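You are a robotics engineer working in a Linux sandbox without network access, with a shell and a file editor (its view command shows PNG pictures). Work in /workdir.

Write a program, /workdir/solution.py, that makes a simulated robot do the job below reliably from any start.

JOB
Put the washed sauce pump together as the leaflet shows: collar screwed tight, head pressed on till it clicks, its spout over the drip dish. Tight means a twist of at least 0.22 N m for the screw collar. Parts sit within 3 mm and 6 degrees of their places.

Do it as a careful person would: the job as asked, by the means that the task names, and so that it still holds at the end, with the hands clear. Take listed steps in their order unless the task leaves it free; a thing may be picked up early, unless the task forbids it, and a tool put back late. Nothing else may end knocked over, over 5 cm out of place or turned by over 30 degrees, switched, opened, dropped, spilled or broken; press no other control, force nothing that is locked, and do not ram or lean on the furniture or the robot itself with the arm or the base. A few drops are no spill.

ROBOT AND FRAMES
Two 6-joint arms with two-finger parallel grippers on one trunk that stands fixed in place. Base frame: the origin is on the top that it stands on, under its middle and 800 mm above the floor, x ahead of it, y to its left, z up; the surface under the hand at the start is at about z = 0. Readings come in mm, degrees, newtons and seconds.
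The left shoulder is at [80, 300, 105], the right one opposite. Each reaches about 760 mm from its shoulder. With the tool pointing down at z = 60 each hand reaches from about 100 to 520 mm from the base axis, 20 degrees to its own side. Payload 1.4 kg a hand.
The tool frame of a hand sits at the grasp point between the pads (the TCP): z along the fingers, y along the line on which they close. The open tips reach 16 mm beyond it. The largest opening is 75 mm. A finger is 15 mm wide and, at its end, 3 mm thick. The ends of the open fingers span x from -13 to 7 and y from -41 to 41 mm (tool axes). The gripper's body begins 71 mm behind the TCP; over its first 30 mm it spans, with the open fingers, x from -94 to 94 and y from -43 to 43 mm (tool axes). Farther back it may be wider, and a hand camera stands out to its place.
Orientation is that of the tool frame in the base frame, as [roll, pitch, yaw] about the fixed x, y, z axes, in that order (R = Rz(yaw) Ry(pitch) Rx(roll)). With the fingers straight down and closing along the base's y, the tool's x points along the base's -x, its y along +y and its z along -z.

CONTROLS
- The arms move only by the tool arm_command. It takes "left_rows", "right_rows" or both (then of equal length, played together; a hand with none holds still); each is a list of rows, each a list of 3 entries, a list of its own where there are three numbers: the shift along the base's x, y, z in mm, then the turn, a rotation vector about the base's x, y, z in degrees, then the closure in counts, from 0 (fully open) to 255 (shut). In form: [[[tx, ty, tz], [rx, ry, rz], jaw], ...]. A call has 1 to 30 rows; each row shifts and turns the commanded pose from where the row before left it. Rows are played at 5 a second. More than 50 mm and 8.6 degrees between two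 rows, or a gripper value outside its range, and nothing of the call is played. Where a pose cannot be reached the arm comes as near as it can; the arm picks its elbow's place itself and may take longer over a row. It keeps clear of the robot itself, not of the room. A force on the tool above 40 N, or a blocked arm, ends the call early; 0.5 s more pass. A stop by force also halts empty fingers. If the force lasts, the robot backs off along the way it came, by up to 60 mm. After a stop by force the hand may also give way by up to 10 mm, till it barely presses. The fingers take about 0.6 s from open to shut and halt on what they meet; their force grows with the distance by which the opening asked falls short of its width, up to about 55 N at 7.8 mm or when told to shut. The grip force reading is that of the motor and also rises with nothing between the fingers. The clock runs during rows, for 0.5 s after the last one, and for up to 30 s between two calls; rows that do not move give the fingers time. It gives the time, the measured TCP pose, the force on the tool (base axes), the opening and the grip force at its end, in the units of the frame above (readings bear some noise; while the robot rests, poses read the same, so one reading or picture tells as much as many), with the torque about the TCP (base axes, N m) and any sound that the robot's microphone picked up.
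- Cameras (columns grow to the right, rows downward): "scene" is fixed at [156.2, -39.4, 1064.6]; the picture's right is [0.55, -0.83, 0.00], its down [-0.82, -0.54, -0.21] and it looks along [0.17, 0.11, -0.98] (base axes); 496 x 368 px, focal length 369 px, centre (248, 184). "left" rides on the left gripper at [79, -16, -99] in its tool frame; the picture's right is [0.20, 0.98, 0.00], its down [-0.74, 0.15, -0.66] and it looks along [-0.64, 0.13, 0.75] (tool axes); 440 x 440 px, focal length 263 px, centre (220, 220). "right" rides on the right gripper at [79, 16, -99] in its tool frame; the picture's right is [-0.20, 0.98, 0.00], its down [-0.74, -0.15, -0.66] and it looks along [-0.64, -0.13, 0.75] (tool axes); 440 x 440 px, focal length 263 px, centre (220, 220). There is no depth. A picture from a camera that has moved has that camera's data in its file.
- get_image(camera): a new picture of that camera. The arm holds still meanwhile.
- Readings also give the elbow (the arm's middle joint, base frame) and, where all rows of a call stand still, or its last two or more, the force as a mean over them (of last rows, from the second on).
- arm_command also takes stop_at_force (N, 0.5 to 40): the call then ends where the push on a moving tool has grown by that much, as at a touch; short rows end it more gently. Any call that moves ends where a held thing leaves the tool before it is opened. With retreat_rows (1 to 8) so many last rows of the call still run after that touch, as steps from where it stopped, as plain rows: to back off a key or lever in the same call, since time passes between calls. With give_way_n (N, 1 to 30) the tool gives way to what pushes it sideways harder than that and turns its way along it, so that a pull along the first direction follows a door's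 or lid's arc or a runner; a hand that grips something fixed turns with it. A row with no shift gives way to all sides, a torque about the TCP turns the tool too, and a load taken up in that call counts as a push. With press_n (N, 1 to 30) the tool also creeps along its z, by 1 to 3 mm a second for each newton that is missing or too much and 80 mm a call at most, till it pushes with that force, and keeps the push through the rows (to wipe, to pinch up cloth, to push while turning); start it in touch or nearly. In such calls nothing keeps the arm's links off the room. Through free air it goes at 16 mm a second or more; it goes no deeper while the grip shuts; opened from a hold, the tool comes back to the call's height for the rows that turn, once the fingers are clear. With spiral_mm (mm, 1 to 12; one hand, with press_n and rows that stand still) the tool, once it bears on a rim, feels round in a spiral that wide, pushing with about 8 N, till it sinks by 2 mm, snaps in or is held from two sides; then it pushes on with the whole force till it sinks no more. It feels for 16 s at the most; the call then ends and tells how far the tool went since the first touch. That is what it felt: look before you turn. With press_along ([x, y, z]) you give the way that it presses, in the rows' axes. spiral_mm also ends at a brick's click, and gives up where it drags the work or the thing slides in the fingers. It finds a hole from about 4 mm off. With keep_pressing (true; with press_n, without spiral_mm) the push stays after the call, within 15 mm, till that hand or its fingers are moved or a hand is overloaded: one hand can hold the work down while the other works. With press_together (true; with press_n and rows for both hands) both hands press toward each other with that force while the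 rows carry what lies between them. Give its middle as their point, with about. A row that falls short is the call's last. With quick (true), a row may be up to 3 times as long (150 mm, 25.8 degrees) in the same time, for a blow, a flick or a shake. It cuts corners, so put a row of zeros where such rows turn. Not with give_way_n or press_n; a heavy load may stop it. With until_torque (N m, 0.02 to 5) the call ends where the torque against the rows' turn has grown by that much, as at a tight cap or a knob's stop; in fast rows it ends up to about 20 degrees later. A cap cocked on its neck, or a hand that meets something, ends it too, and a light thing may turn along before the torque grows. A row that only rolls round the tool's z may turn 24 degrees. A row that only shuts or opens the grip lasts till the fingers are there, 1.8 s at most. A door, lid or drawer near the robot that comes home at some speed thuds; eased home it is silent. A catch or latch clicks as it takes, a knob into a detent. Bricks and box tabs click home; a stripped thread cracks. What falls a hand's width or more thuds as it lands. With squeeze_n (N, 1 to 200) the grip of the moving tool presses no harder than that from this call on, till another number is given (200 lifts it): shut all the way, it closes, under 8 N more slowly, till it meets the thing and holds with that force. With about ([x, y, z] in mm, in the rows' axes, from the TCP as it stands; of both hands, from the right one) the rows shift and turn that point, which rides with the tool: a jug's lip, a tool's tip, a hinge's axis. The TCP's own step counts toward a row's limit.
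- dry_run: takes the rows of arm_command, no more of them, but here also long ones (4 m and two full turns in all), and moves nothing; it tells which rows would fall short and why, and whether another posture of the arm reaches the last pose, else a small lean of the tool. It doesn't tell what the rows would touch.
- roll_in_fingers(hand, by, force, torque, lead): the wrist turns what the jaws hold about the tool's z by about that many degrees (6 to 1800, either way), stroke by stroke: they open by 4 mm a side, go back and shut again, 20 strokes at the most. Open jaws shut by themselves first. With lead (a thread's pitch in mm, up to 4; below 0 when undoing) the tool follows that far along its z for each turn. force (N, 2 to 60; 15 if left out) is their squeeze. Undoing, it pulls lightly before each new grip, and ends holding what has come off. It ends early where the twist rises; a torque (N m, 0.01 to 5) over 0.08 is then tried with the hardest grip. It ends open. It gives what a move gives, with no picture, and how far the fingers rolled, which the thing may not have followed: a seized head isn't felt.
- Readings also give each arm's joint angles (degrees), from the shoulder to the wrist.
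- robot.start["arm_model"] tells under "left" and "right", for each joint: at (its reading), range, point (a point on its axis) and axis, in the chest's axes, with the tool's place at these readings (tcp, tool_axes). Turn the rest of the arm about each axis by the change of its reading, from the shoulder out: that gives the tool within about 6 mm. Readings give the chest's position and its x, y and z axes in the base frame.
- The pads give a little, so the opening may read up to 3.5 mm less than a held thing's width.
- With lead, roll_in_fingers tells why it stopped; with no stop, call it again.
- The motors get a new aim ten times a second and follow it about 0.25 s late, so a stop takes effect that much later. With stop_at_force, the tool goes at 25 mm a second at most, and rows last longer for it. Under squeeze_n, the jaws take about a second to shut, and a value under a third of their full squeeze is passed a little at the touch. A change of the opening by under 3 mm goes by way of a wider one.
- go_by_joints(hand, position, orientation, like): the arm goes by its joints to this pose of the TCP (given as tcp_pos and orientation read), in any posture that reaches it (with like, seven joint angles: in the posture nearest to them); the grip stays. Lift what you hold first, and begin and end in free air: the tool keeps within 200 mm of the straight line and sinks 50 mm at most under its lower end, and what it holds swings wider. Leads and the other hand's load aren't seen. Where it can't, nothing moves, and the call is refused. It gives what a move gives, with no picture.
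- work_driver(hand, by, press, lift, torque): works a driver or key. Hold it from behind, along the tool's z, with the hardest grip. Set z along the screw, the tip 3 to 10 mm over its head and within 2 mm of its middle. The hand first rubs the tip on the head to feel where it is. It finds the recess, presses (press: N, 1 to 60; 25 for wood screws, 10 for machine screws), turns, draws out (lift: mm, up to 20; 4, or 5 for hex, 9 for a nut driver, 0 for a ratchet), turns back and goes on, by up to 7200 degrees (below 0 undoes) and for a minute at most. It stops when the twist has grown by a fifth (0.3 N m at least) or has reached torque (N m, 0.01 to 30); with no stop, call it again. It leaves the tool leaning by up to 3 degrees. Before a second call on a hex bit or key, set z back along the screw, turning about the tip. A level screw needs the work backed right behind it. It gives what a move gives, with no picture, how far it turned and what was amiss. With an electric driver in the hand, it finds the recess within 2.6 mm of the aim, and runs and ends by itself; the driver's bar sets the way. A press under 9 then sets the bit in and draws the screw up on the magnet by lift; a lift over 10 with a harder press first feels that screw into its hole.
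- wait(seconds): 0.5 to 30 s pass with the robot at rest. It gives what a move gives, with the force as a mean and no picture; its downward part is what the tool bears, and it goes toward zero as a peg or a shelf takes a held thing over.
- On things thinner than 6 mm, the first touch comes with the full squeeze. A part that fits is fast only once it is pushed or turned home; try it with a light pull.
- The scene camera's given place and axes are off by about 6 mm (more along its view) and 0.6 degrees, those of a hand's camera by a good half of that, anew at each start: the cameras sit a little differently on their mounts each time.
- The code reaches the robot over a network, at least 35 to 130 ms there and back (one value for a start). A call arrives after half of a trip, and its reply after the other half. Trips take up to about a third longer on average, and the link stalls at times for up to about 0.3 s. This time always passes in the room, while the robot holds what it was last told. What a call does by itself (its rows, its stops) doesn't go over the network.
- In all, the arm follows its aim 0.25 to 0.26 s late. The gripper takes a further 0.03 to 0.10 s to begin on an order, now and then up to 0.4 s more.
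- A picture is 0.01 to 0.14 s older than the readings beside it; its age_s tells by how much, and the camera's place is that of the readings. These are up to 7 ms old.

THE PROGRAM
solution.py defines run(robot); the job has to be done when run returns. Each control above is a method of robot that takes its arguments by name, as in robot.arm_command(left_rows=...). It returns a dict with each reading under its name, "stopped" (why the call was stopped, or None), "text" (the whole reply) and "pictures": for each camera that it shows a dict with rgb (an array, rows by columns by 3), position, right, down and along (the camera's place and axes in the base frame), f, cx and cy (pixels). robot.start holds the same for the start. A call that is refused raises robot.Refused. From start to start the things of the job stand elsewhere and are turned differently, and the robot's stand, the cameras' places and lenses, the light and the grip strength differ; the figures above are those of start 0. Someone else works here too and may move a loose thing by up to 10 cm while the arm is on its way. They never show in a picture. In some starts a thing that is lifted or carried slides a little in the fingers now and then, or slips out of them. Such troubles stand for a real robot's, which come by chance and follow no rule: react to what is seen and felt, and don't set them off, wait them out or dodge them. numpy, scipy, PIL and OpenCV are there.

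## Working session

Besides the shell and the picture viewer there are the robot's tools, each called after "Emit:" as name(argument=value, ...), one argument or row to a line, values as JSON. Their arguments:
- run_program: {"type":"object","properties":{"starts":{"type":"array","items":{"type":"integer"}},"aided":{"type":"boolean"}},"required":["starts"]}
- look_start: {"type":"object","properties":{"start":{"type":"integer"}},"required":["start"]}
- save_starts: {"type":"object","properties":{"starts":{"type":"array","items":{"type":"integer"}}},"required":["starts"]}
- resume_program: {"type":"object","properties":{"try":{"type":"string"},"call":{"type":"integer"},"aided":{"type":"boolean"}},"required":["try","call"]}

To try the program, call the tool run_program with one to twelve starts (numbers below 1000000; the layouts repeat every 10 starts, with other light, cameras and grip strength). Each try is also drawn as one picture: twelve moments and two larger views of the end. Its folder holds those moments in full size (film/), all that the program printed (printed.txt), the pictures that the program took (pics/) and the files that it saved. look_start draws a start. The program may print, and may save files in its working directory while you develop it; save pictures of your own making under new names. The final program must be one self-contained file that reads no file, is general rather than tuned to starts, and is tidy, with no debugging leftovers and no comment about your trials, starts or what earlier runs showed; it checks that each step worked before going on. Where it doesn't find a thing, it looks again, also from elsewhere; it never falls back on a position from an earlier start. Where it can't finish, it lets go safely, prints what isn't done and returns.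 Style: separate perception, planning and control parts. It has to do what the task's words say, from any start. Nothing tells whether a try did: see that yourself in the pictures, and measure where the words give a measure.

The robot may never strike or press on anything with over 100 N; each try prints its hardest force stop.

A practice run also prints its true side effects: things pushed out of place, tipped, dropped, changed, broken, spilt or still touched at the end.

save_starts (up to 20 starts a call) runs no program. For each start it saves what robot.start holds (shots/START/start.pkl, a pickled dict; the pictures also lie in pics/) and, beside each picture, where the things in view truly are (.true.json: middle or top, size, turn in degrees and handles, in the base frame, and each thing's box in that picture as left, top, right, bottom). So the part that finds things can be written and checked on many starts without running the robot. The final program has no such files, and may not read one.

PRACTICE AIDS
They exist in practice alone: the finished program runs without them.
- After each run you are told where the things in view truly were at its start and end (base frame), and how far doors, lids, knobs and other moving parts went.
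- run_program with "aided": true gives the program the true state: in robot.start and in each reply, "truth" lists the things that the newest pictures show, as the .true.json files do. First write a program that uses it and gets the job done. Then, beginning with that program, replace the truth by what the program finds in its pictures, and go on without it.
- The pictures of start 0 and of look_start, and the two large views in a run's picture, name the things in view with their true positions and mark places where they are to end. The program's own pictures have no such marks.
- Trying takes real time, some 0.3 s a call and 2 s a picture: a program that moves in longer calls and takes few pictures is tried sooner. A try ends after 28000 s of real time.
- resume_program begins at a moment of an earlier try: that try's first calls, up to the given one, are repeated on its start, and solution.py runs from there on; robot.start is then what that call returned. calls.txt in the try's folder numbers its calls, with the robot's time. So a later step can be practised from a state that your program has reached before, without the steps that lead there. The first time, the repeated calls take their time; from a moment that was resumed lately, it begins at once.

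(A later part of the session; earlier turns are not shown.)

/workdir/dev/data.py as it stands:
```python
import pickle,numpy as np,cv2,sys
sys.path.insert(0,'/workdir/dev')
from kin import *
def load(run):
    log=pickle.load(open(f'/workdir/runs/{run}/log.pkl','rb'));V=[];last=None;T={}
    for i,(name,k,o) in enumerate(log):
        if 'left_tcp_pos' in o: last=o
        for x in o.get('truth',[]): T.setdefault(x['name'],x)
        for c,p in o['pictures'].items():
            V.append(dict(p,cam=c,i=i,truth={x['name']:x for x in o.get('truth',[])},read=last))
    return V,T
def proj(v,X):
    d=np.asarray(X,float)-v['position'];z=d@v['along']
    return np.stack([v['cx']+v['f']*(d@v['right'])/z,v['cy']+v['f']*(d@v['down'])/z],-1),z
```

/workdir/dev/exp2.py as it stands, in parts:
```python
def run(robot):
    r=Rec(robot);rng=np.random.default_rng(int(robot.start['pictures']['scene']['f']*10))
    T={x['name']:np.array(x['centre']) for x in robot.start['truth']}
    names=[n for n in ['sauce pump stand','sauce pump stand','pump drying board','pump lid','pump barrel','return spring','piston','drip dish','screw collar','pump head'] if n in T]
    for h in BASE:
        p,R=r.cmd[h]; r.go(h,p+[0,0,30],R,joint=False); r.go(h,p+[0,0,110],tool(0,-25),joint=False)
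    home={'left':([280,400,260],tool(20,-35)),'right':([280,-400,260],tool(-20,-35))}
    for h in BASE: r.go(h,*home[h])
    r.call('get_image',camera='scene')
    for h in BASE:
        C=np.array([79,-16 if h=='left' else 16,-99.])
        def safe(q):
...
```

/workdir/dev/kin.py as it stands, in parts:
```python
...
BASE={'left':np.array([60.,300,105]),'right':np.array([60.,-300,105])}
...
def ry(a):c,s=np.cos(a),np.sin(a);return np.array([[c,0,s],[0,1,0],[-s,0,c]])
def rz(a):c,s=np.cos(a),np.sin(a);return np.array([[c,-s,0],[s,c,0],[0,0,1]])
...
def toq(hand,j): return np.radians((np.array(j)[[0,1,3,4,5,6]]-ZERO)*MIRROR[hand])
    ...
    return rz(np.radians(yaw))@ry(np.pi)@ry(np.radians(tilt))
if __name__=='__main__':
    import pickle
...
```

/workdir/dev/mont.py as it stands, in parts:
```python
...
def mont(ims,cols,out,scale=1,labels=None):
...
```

View /workdir/dev/v/b.png

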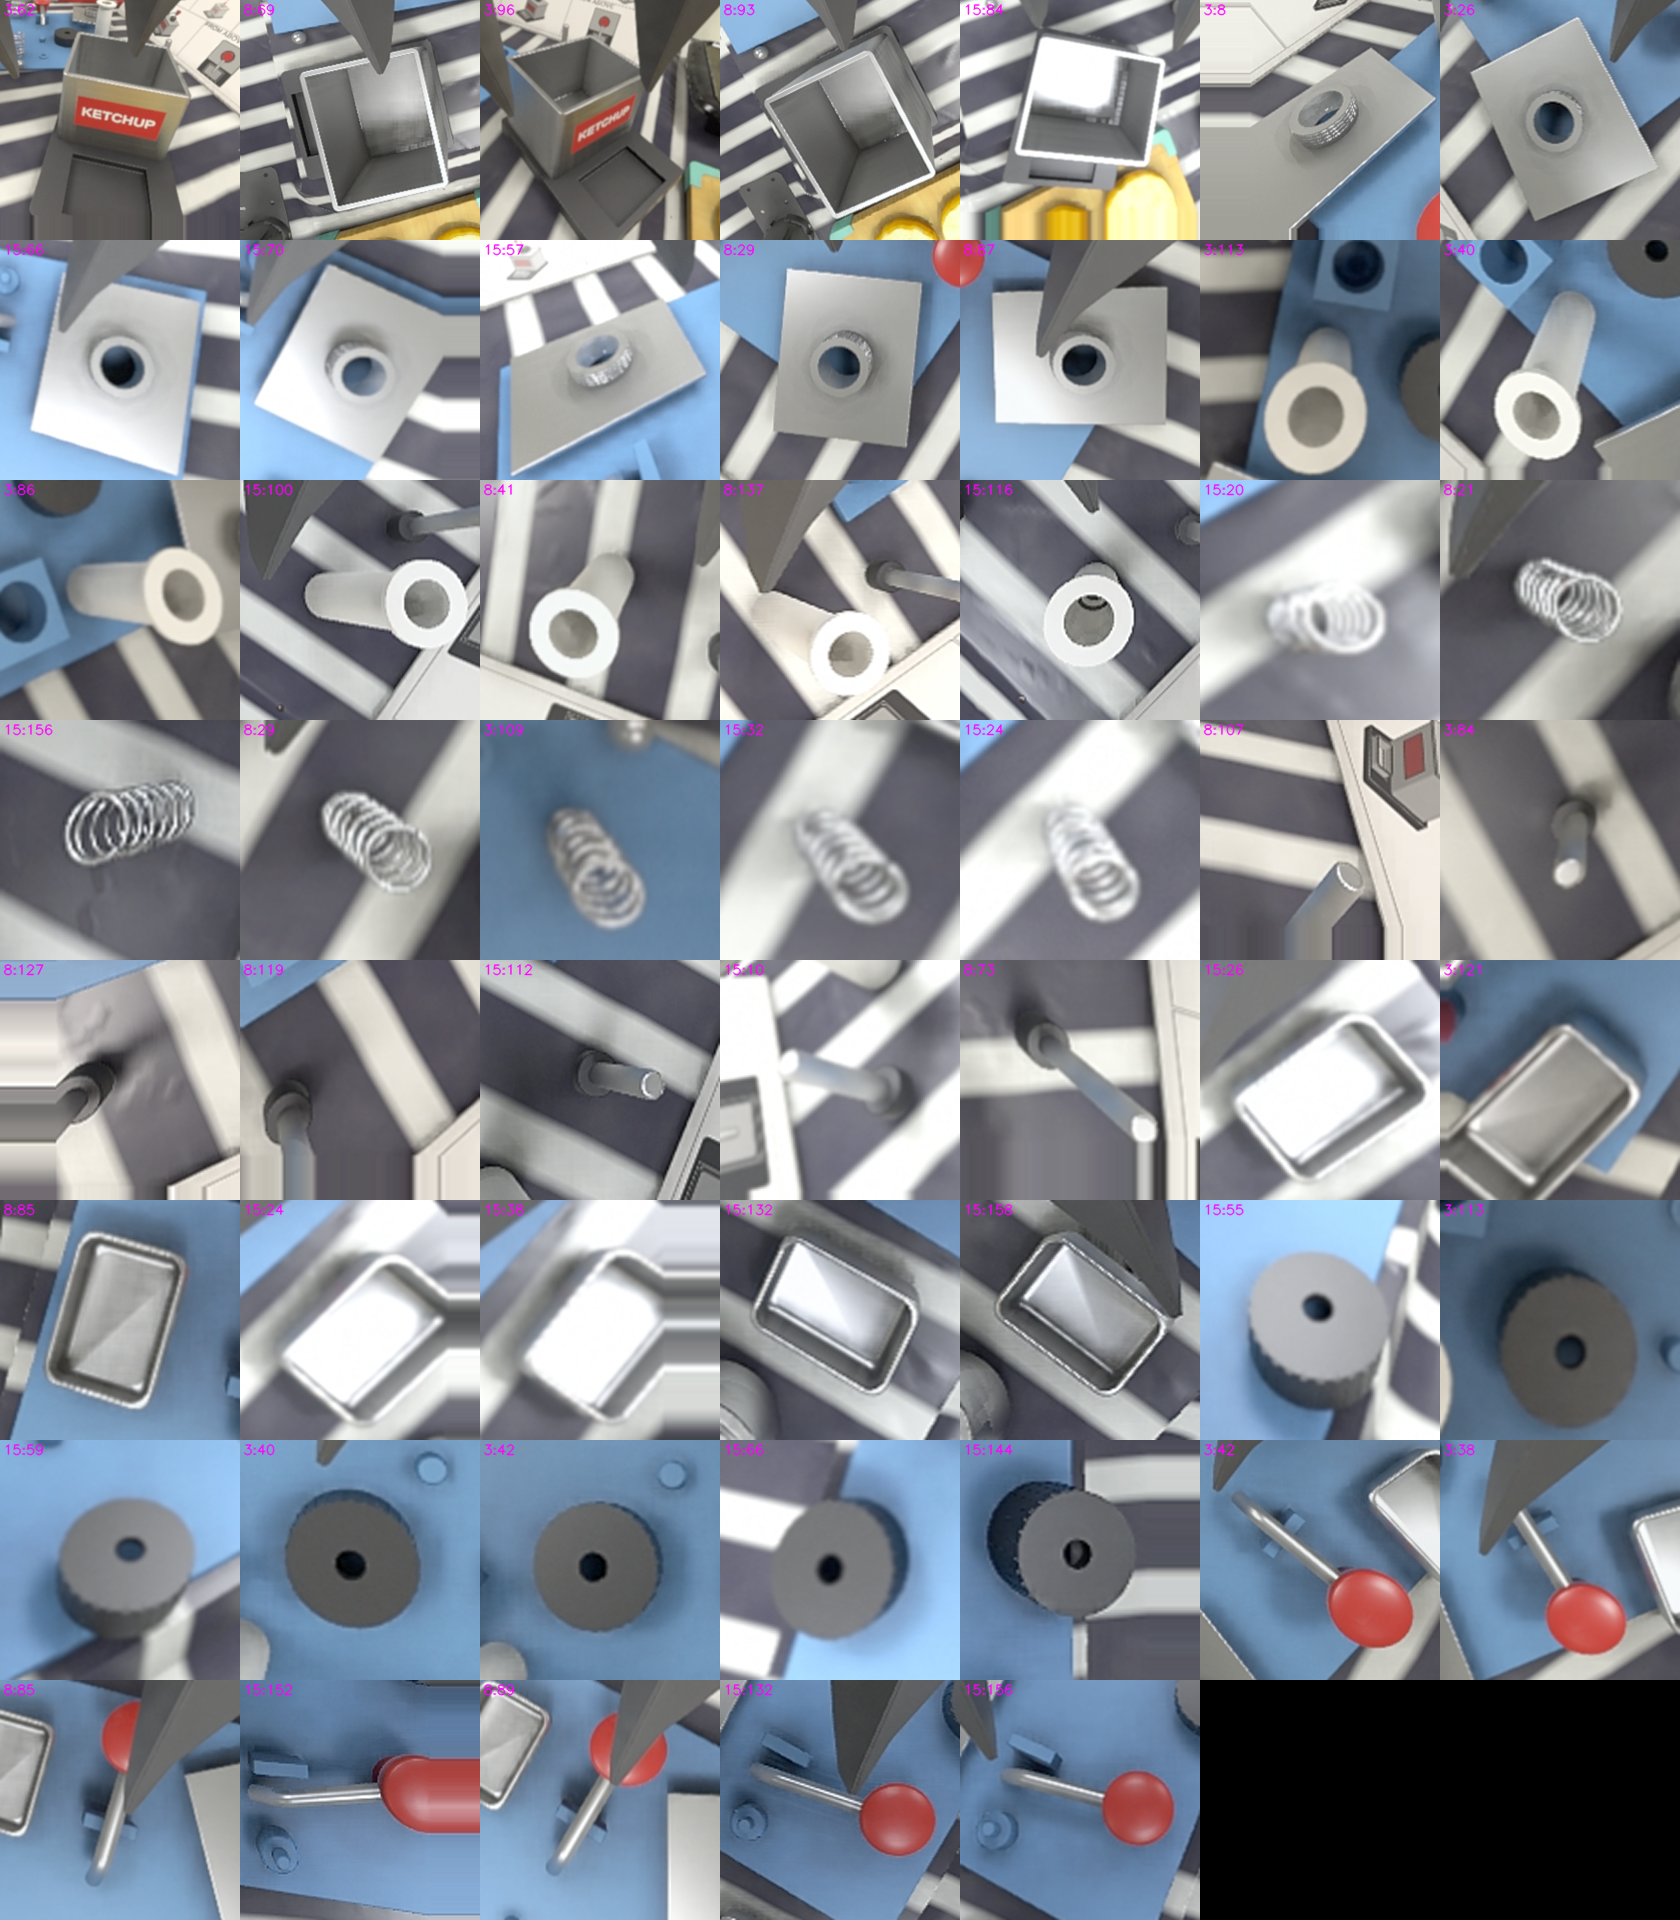

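```bash
cd /workdir
cat > dev/edge0.py <<'E'
import numpy as np,cv2,sys
sys.path.insert(0,'/workdir/dev')
from data import *
from scipy.ndimage import map_coordinates
class Shape:
    def __init__(s): s.P=[];s.T=[];s.tubes=[];s.balls=[];s.boxes=[];s.drums=[];s.W=[]
    def line(s,a,b,step=3.):
        a,b=np.array(a,float),np.array(b,float);L=np.linalg.norm(b-a);n=max(2,int(round(s.nominal(L)/step)))
        t=(np.arange(n)+.5)/n;s.P.append(a+t[:,None]*(b-a));s.T.append(np.tile((b-a)/L,(n,1)));return s
    frozen=None;k=0
    def nominal(s,L):
        if Shape.frozen is None: return L
        if Shape.k==len(Shape.frozen): Shape.frozen.append(L)
        Shape.k+=1;return Shape.frozen[Shape.k-1]
    def rect(s,w,d,z,x=0,y=0,trim=0,step=4.):
        for sg in(1,-1):
            s.line([x-w/2+trim,y+sg*d/2,z],[x+w/2-trim,y+sg*d/2,z],step);s.line([x+sg*w/2,y-d/2+trim,z],[x+sg*w/2,y+d/2-trim,z],step)
        return s
    def ring(s,r,z,x=0,y=0):
        n=int(np.clip(s.nominal(r)*2,12,40));a=np.arange(n)*2*np.pi/n
        s.P.append(np.c_[x+r*np.cos(a),y+r*np.sin(a),np.full(n,z)]);s.T.append(np.c_[-np.sin(a),np.cos(a),0*a]);return s
    def tube(s,a,b,r):
        s.tubes.append((np.array(a,float),np.array(b,float),r,max(2,int(s.nominal(np.linalg.norm(np.subtract(a,b)))/3))));return s
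    def drum(s,r,z0,z1,x=0,y=0,edges=True):
        s.drums.append((x,y,r,z0,z1))
        return s.tube([x,y,z0],[x,y,z1],r) if edges else s
    def box(s,w,d,z0,z1,x=0,y=0): s.boxes.append((np.array([x,y,(z0+z1)/2]),np.array([w/2,d/2,(z1-z0)/2])));return s
    def posts(s,w,d,z0,z1,x=0,y=0):
        for a in(1,-1):
            for b in(1,-1): s.line([x+a*w/2,y+b*d/2,z0],[x+a*w/2,y+b*d/2,z1],4.)
        return s
    def contour(s,eye):
        P=list(s.P);T=list(s.T)
        for a,b,r,n in s.tubes:
            u=(b-a)/np.linalg.norm(b-a);e=eye-a;e=e-u*(e@u);d=np.linalg.norm(e);e=e/d;c=min(r/d,.999);w=np.cross(u,e)*np.sqrt(1-c*c)
            t=((np.arange(n)+.5)/n)[:,None]
            for sg in(1,-1): P.append(a+t*(b-a)+r*(c*e+sg*w));T.append(np.tile(u,(n,1)))
        for c,r in s.balls:
            e=eye-c;e=e/np.linalg.norm(e);u=np.cross(e,[.3,.9,.1]);u/=np.linalg.norm(u);w=np.cross(e,u);a=(np.arange(20)*np.pi/10)[:,None]
            P.append(c+r*(np.cos(a)*u+np.sin(a)*w));T.append(-np.sin(a)*u+np.cos(a)*w)
        return np.vstack(P),np.vstack(T),np.concatenate([np.full(len(p),i) for i,p in enumerate(P)])
    def hides(s,X,eye,m):
        D=eye-X;D=np.where(np.abs(D)<1e-9,1e-9,D);hit=np.zeros(len(X),bool)
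        for c,h in s.boxes:
            t1=(c-h-m-X)/D;t2=(c+h+m-X)/D
            lo=np.minimum(t1,t2).max(1);hi=np.maximum(t1,t2).min(1);hit|=(hi>np.maximum(lo,0))&(lo<1)
        for x,y,r,z0,z1 in s.drums:
            ox,oy=X[:,0]-x,X[:,1]-y;a=D[:,0]**2+D[:,1]**2;b=ox*D[:,0]+oy*D[:,1];disc=b*b-a*(ox*ox+oy*oy-(r+m)**2);q=np.sqrt(np.maximum(disc,0))
            t1=(z0-m-X[:,2])/D[:,2];t2=(z1+m-X[:,2])/D[:,2]
            lo=np.maximum((-b-q)/a,np.minimum(t1,t2));hi=np.minimum((-b+q)/a,np.maximum(t1,t2));hit|=(disc>0)&(hi>np.maximum(lo,0))&(lo<1)
        return hit
D0=dict(cube_x=85,cube_y=90,cube_w=44,cube_hole=14.5,pan_w=112,pan_d=92,pan_y=31.5,pan_wall=3,plate=10,pock_w=70,pock_d=50,pock_y=-50,
 lid_z=11,neck_r=19,neck_in=14.5,bar_r=13.5,bore=10.5,flange=18.5,flange_t=3,col_r=25,col_in=5.7,stem=5,foot_r=10,foot_h=12,dish_w=68,dish_d=48,knob_r=19.5,knob_z=27,
 lab_w=78,lab_z0=45,lab_z1=80,spring_r=8.5)
def shapes(d):
    Shape.k=0;g=type('g',(),d);S={}
    S['pump drying board']=Shape().rect(250,250,6,step=6).rect(250,250,0,step=6).box(250,250,0,6).rect(g.cube_w,g.cube_w,36,g.cube_x,g.cube_y).ring(g.cube_hole,36,g.cube_x,g.cube_y).box(g.cube_w,g.cube_w,6,36,g.cube_x,g.cube_y)
    s=Shape().rect(g.pan_w,g.pan_d,100,0,g.pan_y,3).rect(g.pan_w-2*g.pan_wall,g.pan_d-2*g.pan_wall,100,0,g.pan_y,2).box(g.pan_w,g.pan_d,0,100,0,g.pan_y).rect(124,167,g.plate,trim=8).rect(124,167,0,trim=8).box(124,167,0,g.plate).rect(g.pock_w,g.pock_d,g.plate,0,g.pock_y,3).posts(g.pan_w-1,g.pan_d-1,g.plate,100,0,g.pan_y)
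    y=g.pan_y-g.pan_d/2
    s.line([-g.lab_w/2,y,g.lab_z0],[g.lab_w/2,y,g.lab_z0]).line([-g.lab_w/2,y,g.lab_z1],[g.lab_w/2,y,g.lab_z1]).line([-g.lab_w/2,y,g.lab_z0],[-g.lab_w/2,y,g.lab_z1]).line([g.lab_w/2,y,g.lab_z0],[g.lab_w/2,y,g.lab_z1])
    S['sauce pump stand']=s
    S['pump lid']=Shape().rect(116,96,g.lid_z).box(116,96,g.lid_z-3,g.lid_z).ring(g.neck_r,29).ring(g.neck_in,29).drum(g.neck_r,g.lid_z,29)
    S['pump barrel']=Shape().ring(g.flange,88).ring(g.bore,88).drum(g.flange,88-g.flange_t,88,edges=False).drum(g.bar_r,0,88-g.flange_t)
    S['screw collar']=Shape().ring(g.col_r,20).ring(g.col_in,20).drum(g.col_r,0,20).ring(g.col_r,0)
    S['piston']=Shape().ring(g.stem-.5,75).drum(g.stem,g.foot_h,75).drum(g.foot_r,0,g.foot_h).ring(g.foot_r,g.foot_h)
    S['drip dish']=Shape().rect(g.dish_w,g.dish_d,20,trim=7).box(g.dish_w-3,g.dish_d-3,0,20)
    S['return spring']=Shape().ring(g.spring_r,39).drum(9,0,40)
    s=Shape().ring(g.knob_r,g.knob_z,0,33.5);s.drums.append((0,33.5,19,22,32));s.box(10,80,10,22,0,-15);S['pump head']=s
    return S
def truth_poses(T):
    return {n:(np.array(x['centre'])-[0,0,x['size'][2]/2],rz(np.radians(x['yaw']))) for n,x in T.items() if 'size' in x}
def camR(v): 
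    u,_,w=np.linalg.svd(np.c_[v['right'],v['down'],v['along']]);return u@w
FM={}
def finger_mask(cam):
    m=np.zeros((440,440),np.uint8)
    pts=np.array([[0,290],[138,165],[158,170],[125,355],[215,350],[235,335],[268,340],[280,195],[302,190],[405,295],[440,340],[440,440],[0,440]])
    if cam=='right': pts=pts*[-1,1]+[440,0]
    cv2.fillPoly(m,[pts.astype(np.int32)],1);return cv2.dilate(m,np.ones((17,17),np.uint8))>0
def prep(v):
    im=cv2.GaussianBlur((v['rgb'].astype(np.float32)/255)**.6*255,(0,0),.7)
    v['gx']=cv2.Sobel(im,cv2.CV_32F,1,0,ksize=3)/8;v['gy']=cv2.Sobel(im,cv2.CV_32F,0,1,ksize=3)/8
    v['mask']=finger_mask(v['cam']) if v['cam']!='scene' else np.zeros(im.shape[:2],bool)
    v['p']=np.array(v['position'],float);v['R']=camR(v);v['p0']=v['p'].copy();v['R0']=v['R'].copy()
def project(v,X):
    c=(X-v['p'])@v['R'];z=np.maximum(c[...,2:],1);return c[...,:2]/z*v['f']+[v['cx']-.5,v['cy']-.5],c[...,2]
def world_contour(v,S,poses):
    X=[];T=[];own=[];eid=[]
    for k,(n,s) in enumerate(S.items()):
        p,R=poses[n];a,t,e=s.contour((v['p']-p)@R);X.append(a@R.T+p);T.append(t@R.T);own.append(np.full(len(a),k));eid.append(e+100*k)
    return np.vstack(X),np.vstack(T),np.concatenate(own),np.concatenate(eid)
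def visible(v,S,poses,pad=3):
    X,T,own,eid=world_contour(v,S,poses);u,z=project(v,X);H,W=v['mask'].shape
    ok=(z>20)&(u[:,0]>pad)&(u[:,1]>pad)&(u[:,0]<W-pad-1)&(u[:,1]<H-pad-1)
    ok[ok]=~v['mask'][u[ok,1].astype(int),u[ok,0].astype(int)]
    for k,(n,s) in enumerate(S.items()):
        p,R=poses[n];i=np.flatnonzero(ok);ok[i]=~s.hides((X[i]-p)@R,(v['p']-p)@R,-.4)
    t=project(v,X+T*.1)[0]-u;nn=np.c_[-t[:,1],t[:,0]]/np.maximum(np.linalg.norm(t,axis=1),1e-9)[:,None]
    i=np.flatnonzero(ok);return i,X[i],u[i],nn[i],own[i],eid[i]
def response(v,u,n):
    x=u[...,0].astype(np.float32).reshape(len(u),-1);y=u[...,1].astype(np.float32).reshape(len(u),-1)
    gx=cv2.remap(v['gx'],x,y,cv2.INTER_LINEAR);gy=cv2.remap(v['gy'],x,y,cv2.INTER_LINEAR)
    a=np.sqrt(((gx*n[:,:1,None]+gy*n[:,1:,None])**2).mean(-1));b=np.sqrt(((gy*n[:,:1,None]-gx*n[:,1:,None])**2).mean(-1))
    return a,b
def search(v,u,n,r):
    s=np.arange(-r-.5,r+.6,.5);a,b=response(v,u[:,None]+n[:,None]*s[None,:,None],n)
    pk=(a[:,1:-1]>=a[:,:-2])&(a[:,1:-1]>a[:,2:])&(a[:,1:-1]>1.5)&(a[:,1:-1]>2*b[:,1:-1])
    sc=np.where(pk,np.minimum(a[:,1:-1],12)**.5*np.exp(-.5*(s[1:-1]/(.6*r))**2),0);k=sc.argmax(1)+1;i=np.arange(len(u))
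    den=a[i,k-1]-2*a[i,k]+a[i,k+1];off=s[k]+.25*(a[i,k-1]-a[i,k+1])/np.where(den<-1e-6,den,-1)
    return off,sc.max(1)>0
def jac(v,X,n):
    c=(X-v['p'])@v['R'];g=np.c_[n,-(n*c[:,:2]).sum(1)/c[:,2]]*v['f']/c[:,2:]
    return g@v['R'].T
def coarse(v,S,poses,r=26):
    best=(-1,None);R0=v['R'].copy()
    for roll in np.radians(np.arange(-5,5.1,1.25)):
        v['R']=R0@rz(roll);i,X,u,n,own,eid=visible(v,S,poses)
        if len(i)<40: continue
        if len(i)>260: k=np.linspace(0,len(i)-1,260).astype(int);X,u,n=X[k],u[k],n[k]
        g=np.arange(-r,r+1,1.5)/v['f'];w=np.stack(np.meshgrid(g,g),-1).reshape(-1,2)
        c=(X-v['p'])@v['R'];Q=Rot.from_rotvec(np.c_[w,0*w[:,0]]).as_matrix();cc=np.einsum('ni,kij->nkj',c,Q)
        a,b=response(v,cc[...,:2]/cc[...,2:]*v['f']+[v['cx']-.5,v['cy']-.5],n)
        sc=np.clip((a-1.5*b)/(a+3),0,1).mean(0);k=sc.argmax()
        if sc[k]>best[0]: best=(sc[k],v['R']@Q[k])
    v['R']=R0 if best[1] is None else best[1];return best[0]
def fit(v,S,poses,radii=(8,6,4,3,2,2),sp=6,sr=.06):
    for r in radii:
        i,X,u,n,own,eid=visible(v,S,poses)
        if len(i)<20:return 0,0,np.eye(6)
        off,ok=search(v,u,n,r);g=jac(v,X,n);J=-np.c_[g,np.cross(X-v['p'],g)]
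        Pi=np.diag([1/sp**2]*3+[1/sr**2]*3);e=np.r_[v['p0']-v['p'],Rot.from_matrix(v['R0']@v['R'].T).as_rotvec()];d=np.zeros(6)
        for it in range(5):
            w=ok/(1+((off-J@d)/(.3*r))**2)/4;H=J.T@(J*w[:,None])+Pi;d=np.linalg.solve(H,J.T@(w*off)+Pi@e)
        v['p']=v['p']+d[:3];v['R']=Rot.from_rotvec(d[3:]).as_matrix()@v['R']
    return (ok&(np.abs(off)<1)).mean(),len(i),np.linalg.inv(H)
def draw(v,S,poses,k=2):
    im=cv2.resize((255*(v['rgb'][...,::-1]/255)**.7).astype(np.uint8),None,fx=k,fy=k,interpolation=cv2.INTER_CUBIC)
    for p in visible(v,S,poses)[2]: cv2.circle(im,tuple((((p+.5)*k-.5)*16).astype(int)),14,(0,255,0),-1,cv2.LINE_AA,4)
    return im
if __name__=='__main__':
    from mont import mont
    S=shapes(D0);out={}
    for run in('004_start8','004_start3','004_start15'):
        V,T=load(run);poses=truth_poses(T);V=[v for v in V if v['cam']!='scene' and v['read'][v['cam']+'_finger_gap']>70]
        for v in V:
            prep(v);c=coarse(v,S,poses);v['q']=fit(v,S,poses);del v['gx'],v['gy']
        out[run]=(V,poses)
        print(run,np.round([v['q'][0] for v in V],2))
    pickle.dump(out,open('dev/fit0.pkl','wb'))
    V,poses=out['004_start3'];sel=[v for v in V if v['i'] in(96,62,40,113)];mont([draw(v,S,poses)[:600] for v in sel],2,'dev/v/b.png')
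E
time python3 dev/edge0.py
```

```text
004_start8 [0.   0.93 0.64 0.85 0.82 0.81 0.83 0.86 0.8  0.84 0.78 0.81 0.91 0.79
 0.88 0.93 0.64 0.67 0.73 0.76 0.72 0.78 0.75 0.66 0.67 0.7  0.7  0.69
 0.58 0.73 0.68 0.69 0.48 0.54 0.51 0.74 0.78 0.62 0.76 0.76 0.7  0.63
 0.   0.33 0.48 0.7  0.74 0.72 0.67 0.64 0.86 0.78 0.69 0.75 0.79 0.8
 0.66 0.71 0.64 0.  ]
004_start3 [0.6  0.6  0.54 0.72 0.57 0.6  0.59 0.78 0.73 0.64 0.48 0.6  0.64 0.62
 0.46 0.57 0.58 0.56 0.66 0.62 0.67 0.49 0.62 0.65 0.62 0.6  0.61 0.78
 0.56 0.68 0.62 0.53 0.64 0.63 0.67 0.58 0.56 0.62 0.61 0.61 0.63 0.52
 0.8  0.62 0.7  0.59 0.61 0.67 0.67 0.78 0.59 0.53 0.58 0.62 0.56 0.  ]
004_start15 [0.54 0.71 0.4  0.47 0.65 0.69 0.67 0.57 0.9  0.65 0.72 0.42 0.33 0.62
 0.41 0.51 0.73 0.5  0.81 0.79 0.8  0.5  0.4  0.46 0.36 0.52 0.64 0.66
 0.7  0.43 0.69 0.6  0.63 0.6  0.58 0.5  0.51 0.   0.74 0.79 0.75 0.66
 0.68 0.55 0.71 0.65 0.73 0.56 0.74 0.74 0.69 0.81 0.86 0.75 0.84 0.83
 0.82 0.95 0.87 0.49 0.76 0.62 0.48 0.76 0.67 0.73 0.93 0.48 0.62 0.6
 0.6  0.44 0.45 0.  ]
real	1m4.280s
user	1m3.338s
sys	0m4.530s
```

View /workdir/dev/v/b.png

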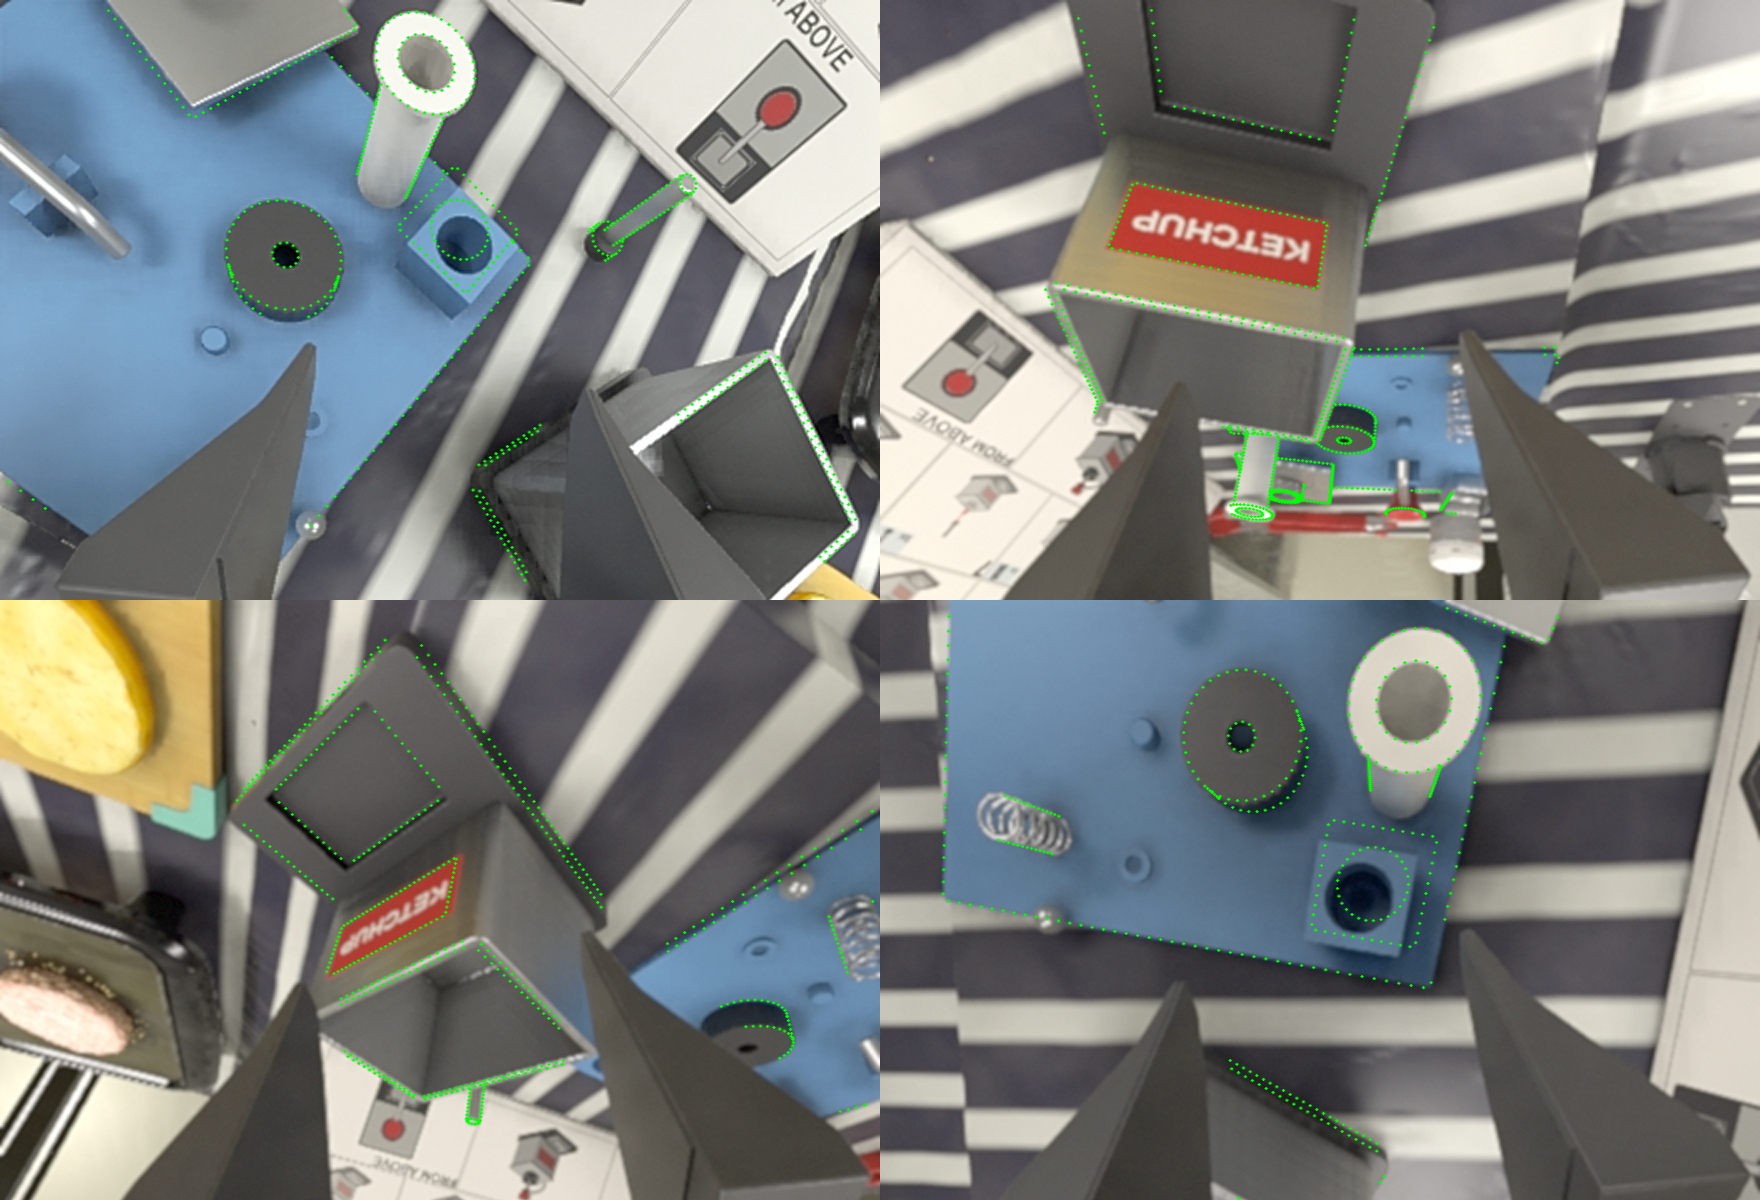

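```bash
cd /workdir; cat > dev/ba.py <<'E'
from edge0 import *
import edge0
np.set_printoptions(precision=2,suppress=True,linewidth=170)
def ba(data,D,shapes,radii,free=None):
  keys=[k for k in D if free is None or k in free];D_prior=dict(D)
  for r in radii:
    Shape.frozen=[];S=shapes(D);SD=[shapes(dict(D,**{k:D[k]+.05})) for k in keys];nS=len(S)
    N=len(keys)+6*nS*len(data);H=np.zeros((N,N));b=np.zeros(N);back=[];res=[]
    for ri,(run,(V,poses)) in enumerate(data.items()):
        o=len(keys)+6*nS*ri
        for v in V:
            if v['q'][1]<60 or v['q'][0]<.38: continue
            i,X,u,n,own,eid=visible(v,S,poses)
            if len(i)<40: continue
            prep2(v);off,ok=search(v,u,n,r);del v['gx'],v['gy']
            g=jac(v,X,n);Jc=-np.c_[g,np.cross(X-v['p'],g)];J=np.zeros((len(i),N))
            for k,s in enumerate(SD): J[:,k]=((world_contour(v,s,poses)[0][i]-X)*g).sum(1)/.05
            for k,nm in enumerate(S):
                m=own==k;J[m,o+6*k:o+6*k+6]=np.c_[g[m],np.cross(X[m]-poses[nm][0],g[m])]
            w=ok/(1+(off/(.3*r))**2);Pi=np.diag([1/36]*3+[1/.06**2]*3);e=np.r_[v['p0']-v['p'],Rot.from_matrix(v['R0']@v['R'].T).as_rotvec()]
            A=np.linalg.inv(Jc.T@(Jc*w[:,None])+Pi);B=Jc.T@(J*w[:,None]);c=Jc.T@(w*off)+Pi@e
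            H+=J.T@(J*w[:,None])-B.T@A@B;b+=J.T@(w*off)-B.T@A@c;back.append((v,A,B,c));res.append(off[ok]);v['q']=((ok&(np.abs(off)<1)).mean(),len(i),A)
        T=TR[run]
        for k,nm in enumerate(S):
            p,R=poses[nm];x=T[nm];c=p+R@[0,0,x['size'][2]/2];sl=slice(o+6*k,o+6*k+6)
            W=np.diag([1/.15**2]*3+[1/(.001 if x['tilt']==0 else .1)**2]*2+[1/.004**2])
            e=np.r_[x['centre']-c,Rot.from_matrix(rz(np.radians(x['yaw']))@R.T).as_rotvec()]
            if x['tilt']==0: e[2]=x['foot_top_z'][0]-p[2];W[2,2]=1e4
            H[sl,sl]+=W;b[sl]+=W@e
    H[range(len(keys)),range(len(keys))]+=.1
    d=np.linalg.solve(H,b)
    for k,nm in enumerate(keys): D[nm]=round(float(D[nm]+d[k]),2)
    for ri,(run,(V,poses)) in enumerate(data.items()):
        for k,nm in enumerate(S):
            x=d[len(keys)+6*nS*ri+6*k:][:6];p,R=poses[nm];poses[nm]=(p+x[:3],Rot.from_rotvec(x[3:]).as_matrix()@R)
    for v,A,B,c in back:
        x=A@(c-B@d);v['p']=v['p']+x[:3];v['R']=Rot.from_rotvec(x[3:]).as_matrix()@v['R']
    print(r,len(back),np.median(np.abs(np.concatenate(res))).round(3),end='; ')
  Shape.frozen=None;print(D)
def prep2(v):
    im=cv2.GaussianBlur((v['rgb'].astype(np.float32)/255)**.6*255,(0,0),.7)
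    v['gx']=cv2.Sobel(im,cv2.CV_32F,1,0,ksize=3)/8;v['gy']=cv2.Sobel(im,cv2.CV_32F,0,1,ksize=3)/8
TR={r:load(r)[1] for r in('004_start8','004_start3','004_start15')}
if __name__=='__main__':
    data=pickle.load(open('dev/fit0.pkl','rb'));D=dict(D0,cube_x=90,cube_y=80,cube_w=42)
    ba(data,D,shapes,(8,8,6,6,4,4,3,3))
    S=shapes(D)
    for run,(V,poses) in data.items():
        for v in V:
            prep2(v)
            if v['q'][0]<.6: v['p']=v['p0'].copy();v['R']=v['R0'].copy();coarse(v,S,poses)
            v['q']=fit(v,S,poses,(4,3,2));del v['gx'],v['gy']
    ba(data,D,shapes,(4,3,3,2,2))
    pickle.dump((data,D),open('dev/fit1.pkl','wb'))
E
time python3 dev/ba.py
```

```text
8 179 0.603; 8 174 0.472; 6 174 0.446; 6 174 0.41; 4 174 0.365; 4 174 0.333; 3 174 0.311; 3 174 0.301; {'cube_x': 92.07, 'cube_y': 85.19, 'cube_w': 40.87, 'cube_hole': 14.25, 'pan_w': 111.56, 'pan_d': 91.94, 'pan_y': 31.99, 'pan_wall': 3.83, 'plate': 13.01, 'pock_w': 71.65, 'pock_d': 50.14, 'pock_y': -51.92, 'lid_z': 12.61, 'neck_r': 19.37, 'neck_in': 13.74, 'bar_r': 13.65, 'bore': 10.16, 'flange': 18.67, 'flange_t': 3.0, 'col_r': 26.09, 'col_in': 5.7, 'stem': 4.96, 'foot_r': 9.4, 'foot_h': 13.94, 'dish_w': 68.62, 'dish_d': 47.95, 'knob_r': 19.58, 'knob_z': 27.95, 'lab_w': 80.35, 'lab_z0': 42.36, 'lab_z1': 79.83, 'spring_r': 8.5}
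4 179 0.301; 3 179 0.297; 3 179 0.294; 2 179 0.285; 2 179 0.279; {'cube_x': 92.04, 'cube_y': 85.22, 'cube_w': 40.79, 'cube_hole': 14.23, 'pan_w': 111.66, 'pan_d': 91.93, 'pan_y': 31.85, 'pan_wall': 3.91, 'plate': 14.81, 'pock_w': 72.29, 'pock_d': 49.93, 'pock_y': -52.45, 'lid_z': 12.67, 'neck_r': 19.36, 'neck_in': 13.77, 'bar_r': 13.66, 'bore': 10.18, 'flange': 18.66, 'flange_t': 3.0, 'col_r': 26.08, 'col_in': 5.69, 'stem': 4.97, 'foot_r': 9.34, 'foot_h': 13.96, 'dish_w': 68.76, 'dish_d': 48.14, 'knob_r': 19.59, 'knob_z': 27.61, 'lab_w': 80.52, 'lab_z0': 42.28, 'lab_z1': 79.98, 'spring_r': 8.5}
real	1m6.302s
user	2m0.456s
sys	0m3.856s
```

```bash
cd /workdir; cat > dev/err.py <<'E'
from ba import *
from scipy.optimize import least_squares
data,D=pickle.load(open('dev/fit1.pkl','rb'))
def frames(hand,q):
    R=rz(q[0]);P=[BASE[hand]];A=[np.array([0,0,1.])];p=BASE[hand]+R@[20,0,0];P.append(p);A.append(R[:,1])
    R=R@ry(q[1]);p=p+R@[0,0,264];P.append(p);A.append(R[:,1])
    R=R@ry(q[2]);p=p+R@[245,0,60];P.append(p);A.append(R[:,1])
    R=R@ry(q[3]);p=p+R@[74,0,0];P.append(p);A.append(R[:,2]);R=R@rz(q[4]);P.append(p);A.append(R[:,0])
    return np.array(P),np.array(A)
if __name__=='__main__':
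 for run,(V,poses) in data.items():
  log=pickle.load(open(f'runs/{run}/log.pkl','rb'))
  for h in BASE:
    W=[v for v in V if v['cam']==h and v['q'][0]>.55 and v['q'][1]>100 and np.sqrt(np.trace(v['q'][2][:3,:3]))<1.2]
    E=[];J=[];Q=[]
    for v in W:
        q=toq(h,v['read'][h+'_joint angles']);P,A=frames(h,q)
        e=np.r_[v['p']-v['p0'],Rot.from_matrix(v['R']@v['R0'].T).as_rotvec()];j=np.vstack([np.cross(A,v['p0']-P).T,A.T])
        E.append(e);J.append(j);Q.append(q)
    E=np.array(E);print(run,h,len(W),'raw rms mm',E[:,:3].std(0),'mean',E[:,:3].mean(0),'deg',np.degrees(np.sqrt((E[:,3:]**2).mean(0))))
    dq=np.degrees([np.linalg.solve(j,e) for j,e in zip(J,E)]);print('   dq mean',dq.mean(0),'sd',dq.std(0))
    if run=='004_start3':
        for v,q,d in list(zip(W,Q,dq))[:22]: print('     ',v['i'],np.degrees(q).round(0),d)
E
python3 dev/err.py
```

```text
004_start8 left 23 raw rms mm [1.77 1.63 1.55] mean [-1.39 -2.06 -2.11] deg [0.45 0.88 0.24]
   dq mean [-0.36 -0.06  0.49 -0.79  0.53 -0.13] sd [0.24 0.56 0.48 0.31 0.57 0.27]
004_start8 right 6 raw rms mm [3.3  3.81 1.57] mean [-12.17   9.2    2.06] deg [3.49 2.95 1.32]
   dq mean [ 3.17 -2.07  1.62 -3.16  0.01  1.97] sd [0.58 0.94 1.62 1.95 1.01 0.6 ]
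004_start3 left 11 raw rms mm [1.5  2.46 1.12] mean [-8.15 -1.44  9.36] deg [0.71 0.69 0.82]
   dq mean [-1.09 -1.3  -0.    1.61  0.9  -0.31] sd [0.4  0.24 0.54 0.66 0.15 0.56]
      0 [ -0.  26. -13.  79.  -0.  -0.] [-1.26 -1.86  0.48  0.51  0.71  0.02]
      8 [-19.  -1.  -2.  80. -15.  58.] [-0.07 -1.52 -0.39  1.44  1.07  0.86]
      28 [-42.  20.  -8.  66.  43. 110.] [-0.72 -1.35 -0.38  1.73  0.72  0.13]
      30 [-43.  27. -16.  80.  42.  85.] [-0.9  -1.39  0.06  1.37  0.72 -0.21]
      36 [-54.  15.   2.  69.  50.  84.] [-1.44 -1.38 -0.02  2.31  0.89 -1.05]
      38 [-56.   6.  11.  73.  48.  76.] [-1.53 -0.98 -0.68  2.81  0.78 -1.32]
      40 [-69.  13.   3.  70.  45.  83.] [-1.27 -1.   -0.25  2.03  1.   -0.77]
      42 [-59.  -5.  18.  65.  36.  97.] [-1.47 -1.15 -0.81  2.3   1.2  -0.4 ]
      44 [-51.  44. -45.  82.  49.  95.] [-1.2  -1.26  0.64  1.09  0.93 -0.27]
      47 [-50.  45. -48.  84.  49.  96.] [-0.99 -1.16  0.42  1.25  0.97 -0.18]
      50 [-51.  46. -48.  83.  48.  96.] [-1.18 -1.28  0.91  0.93  0.92 -0.22]
004_start3 right 22 raw rms mm [2.01 1.97 2.98] mean [0.5  0.08 4.82] deg [1.57 0.41 0.17]
   dq mean [ 0.04  1.01 -2.45  2.76 -1.04 -0.28] sd [0.38 0.32 0.57 0.47 0.18 0.4 ]
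      62 [ 33. -11.   8.  71.  12. -52.] [-0.51  0.67 -2.07  2.49 -0.99 -0.66]
      64 [ 27.  14. -15.  74. -12. -66.] [ 0.47  0.85 -2.69  2.72 -0.99 -0.16]
      80 [ 62.  22. -12.  59. -44. -99.] [ 0.3   0.58 -1.38  1.96 -1.07 -0.12]
      82 [ 64.  29. -19.  69. -44. -90.] [ 0.22  0.76 -1.67  2.16 -1.02 -0.06]
      84 [  56.   32.  -27.   56.  -27. -112.] [ 0.39  0.57 -1.5   2.16 -0.87 -0.11]
      86 [  62.   19.  -19.   74.  -18. -105.] [-0.    1.05 -2.39  2.65 -0.97 -0.2 ]
      88 [  67.   41.  -42.   74.  -44. -112.] [ 0.24  1.28 -2.43  2.53 -0.96 -0.  ]
      90 [ 70.  46. -46.  78. -44. -92.] [ 0.28  1.34 -2.5   2.57 -1.18  0.04]
      92 [ 55.  16. -18.  72. -11. -50.] [ 0.28  0.82 -2.09  2.42 -1.08 -0.35]
      94 [ 27.  12.  -9.  82. -11. -90.] [ 0.49  0.83 -2.5   2.22 -1.07  0.07]
      96 [ 45.   0.  -4.  80. -12.   6.] [ 0.24  1.11 -2.83  3.11 -1.16  0.12]
      99 [ 46.   0.  -4.  81. -12.   7.] [ 0.69  1.18 -2.98  3.28 -1.22  0.36]
      102 [ 45.   0.  -4.  80. -12.   6.] [ 0.28  1.13 -2.92  3.22 -1.2   0.15]
      104 [ 62.   9. -10.  77.  -2.  15.] [ 0.36  0.77 -2.16  2.79 -1.61  0.18]
      109 [ 27.  27. -19.  67.  42.  86.] [-0.29  1.37 -2.98  3.61 -0.83 -0.93]
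      111 [ 27.  20. -30.  81.  40. 100.] [-0.59  1.85 -3.6   3.72 -0.69 -0.91]
      113 [ 28.  36. -35.  80.  31. 106.] [-0.41  1.62 -3.7   3.53 -0.88 -0.53]
      123 [ 30.   5.   3.  71.  41. 106.] [-0.59  0.96 -2.14  3.06 -0.75 -1.25]
      125 [31. -1.  6. 76. 21. 91.] [-0.35  0.87 -2.29  2.63 -1.12 -0.49]
      127 [ 32.   1.   6.  76.  17. 107.] [-0.32  0.87 -2.39  2.68 -1.07 -0.47]
      130 [ 32.   1.   6.  76.  17. 108.] [ 0.01  0.87 -2.38  2.67 -1.09 -0.4 ]
      133 [ 32.   2.   5.  75.  16. 108.] [-0.34  0.95 -2.43  2.65 -1.1  -0.47]
004_start15 left 17 raw rms mm [3.98 2.47 1.09] mean [-4.06  1.45  6.43] deg [0.9  0.79 0.82]
   dq mean [-0.11 -0.42 -1.24  1.68  0.88 -0.68] sd [0.97 0.98 1.65 1.27 0.39 1.42]
004_start15 right 19 raw rms mm [2.56 2.23 4.4 ] mean [-1.35 -4.43  8.39] deg [1.21 0.82 0.33]
   dq mean [-0.53 -0.74 -0.7   1.01  1.12 -0.51] sd [0.42 0.9  1.55 1.02 0.61 0.63]
```

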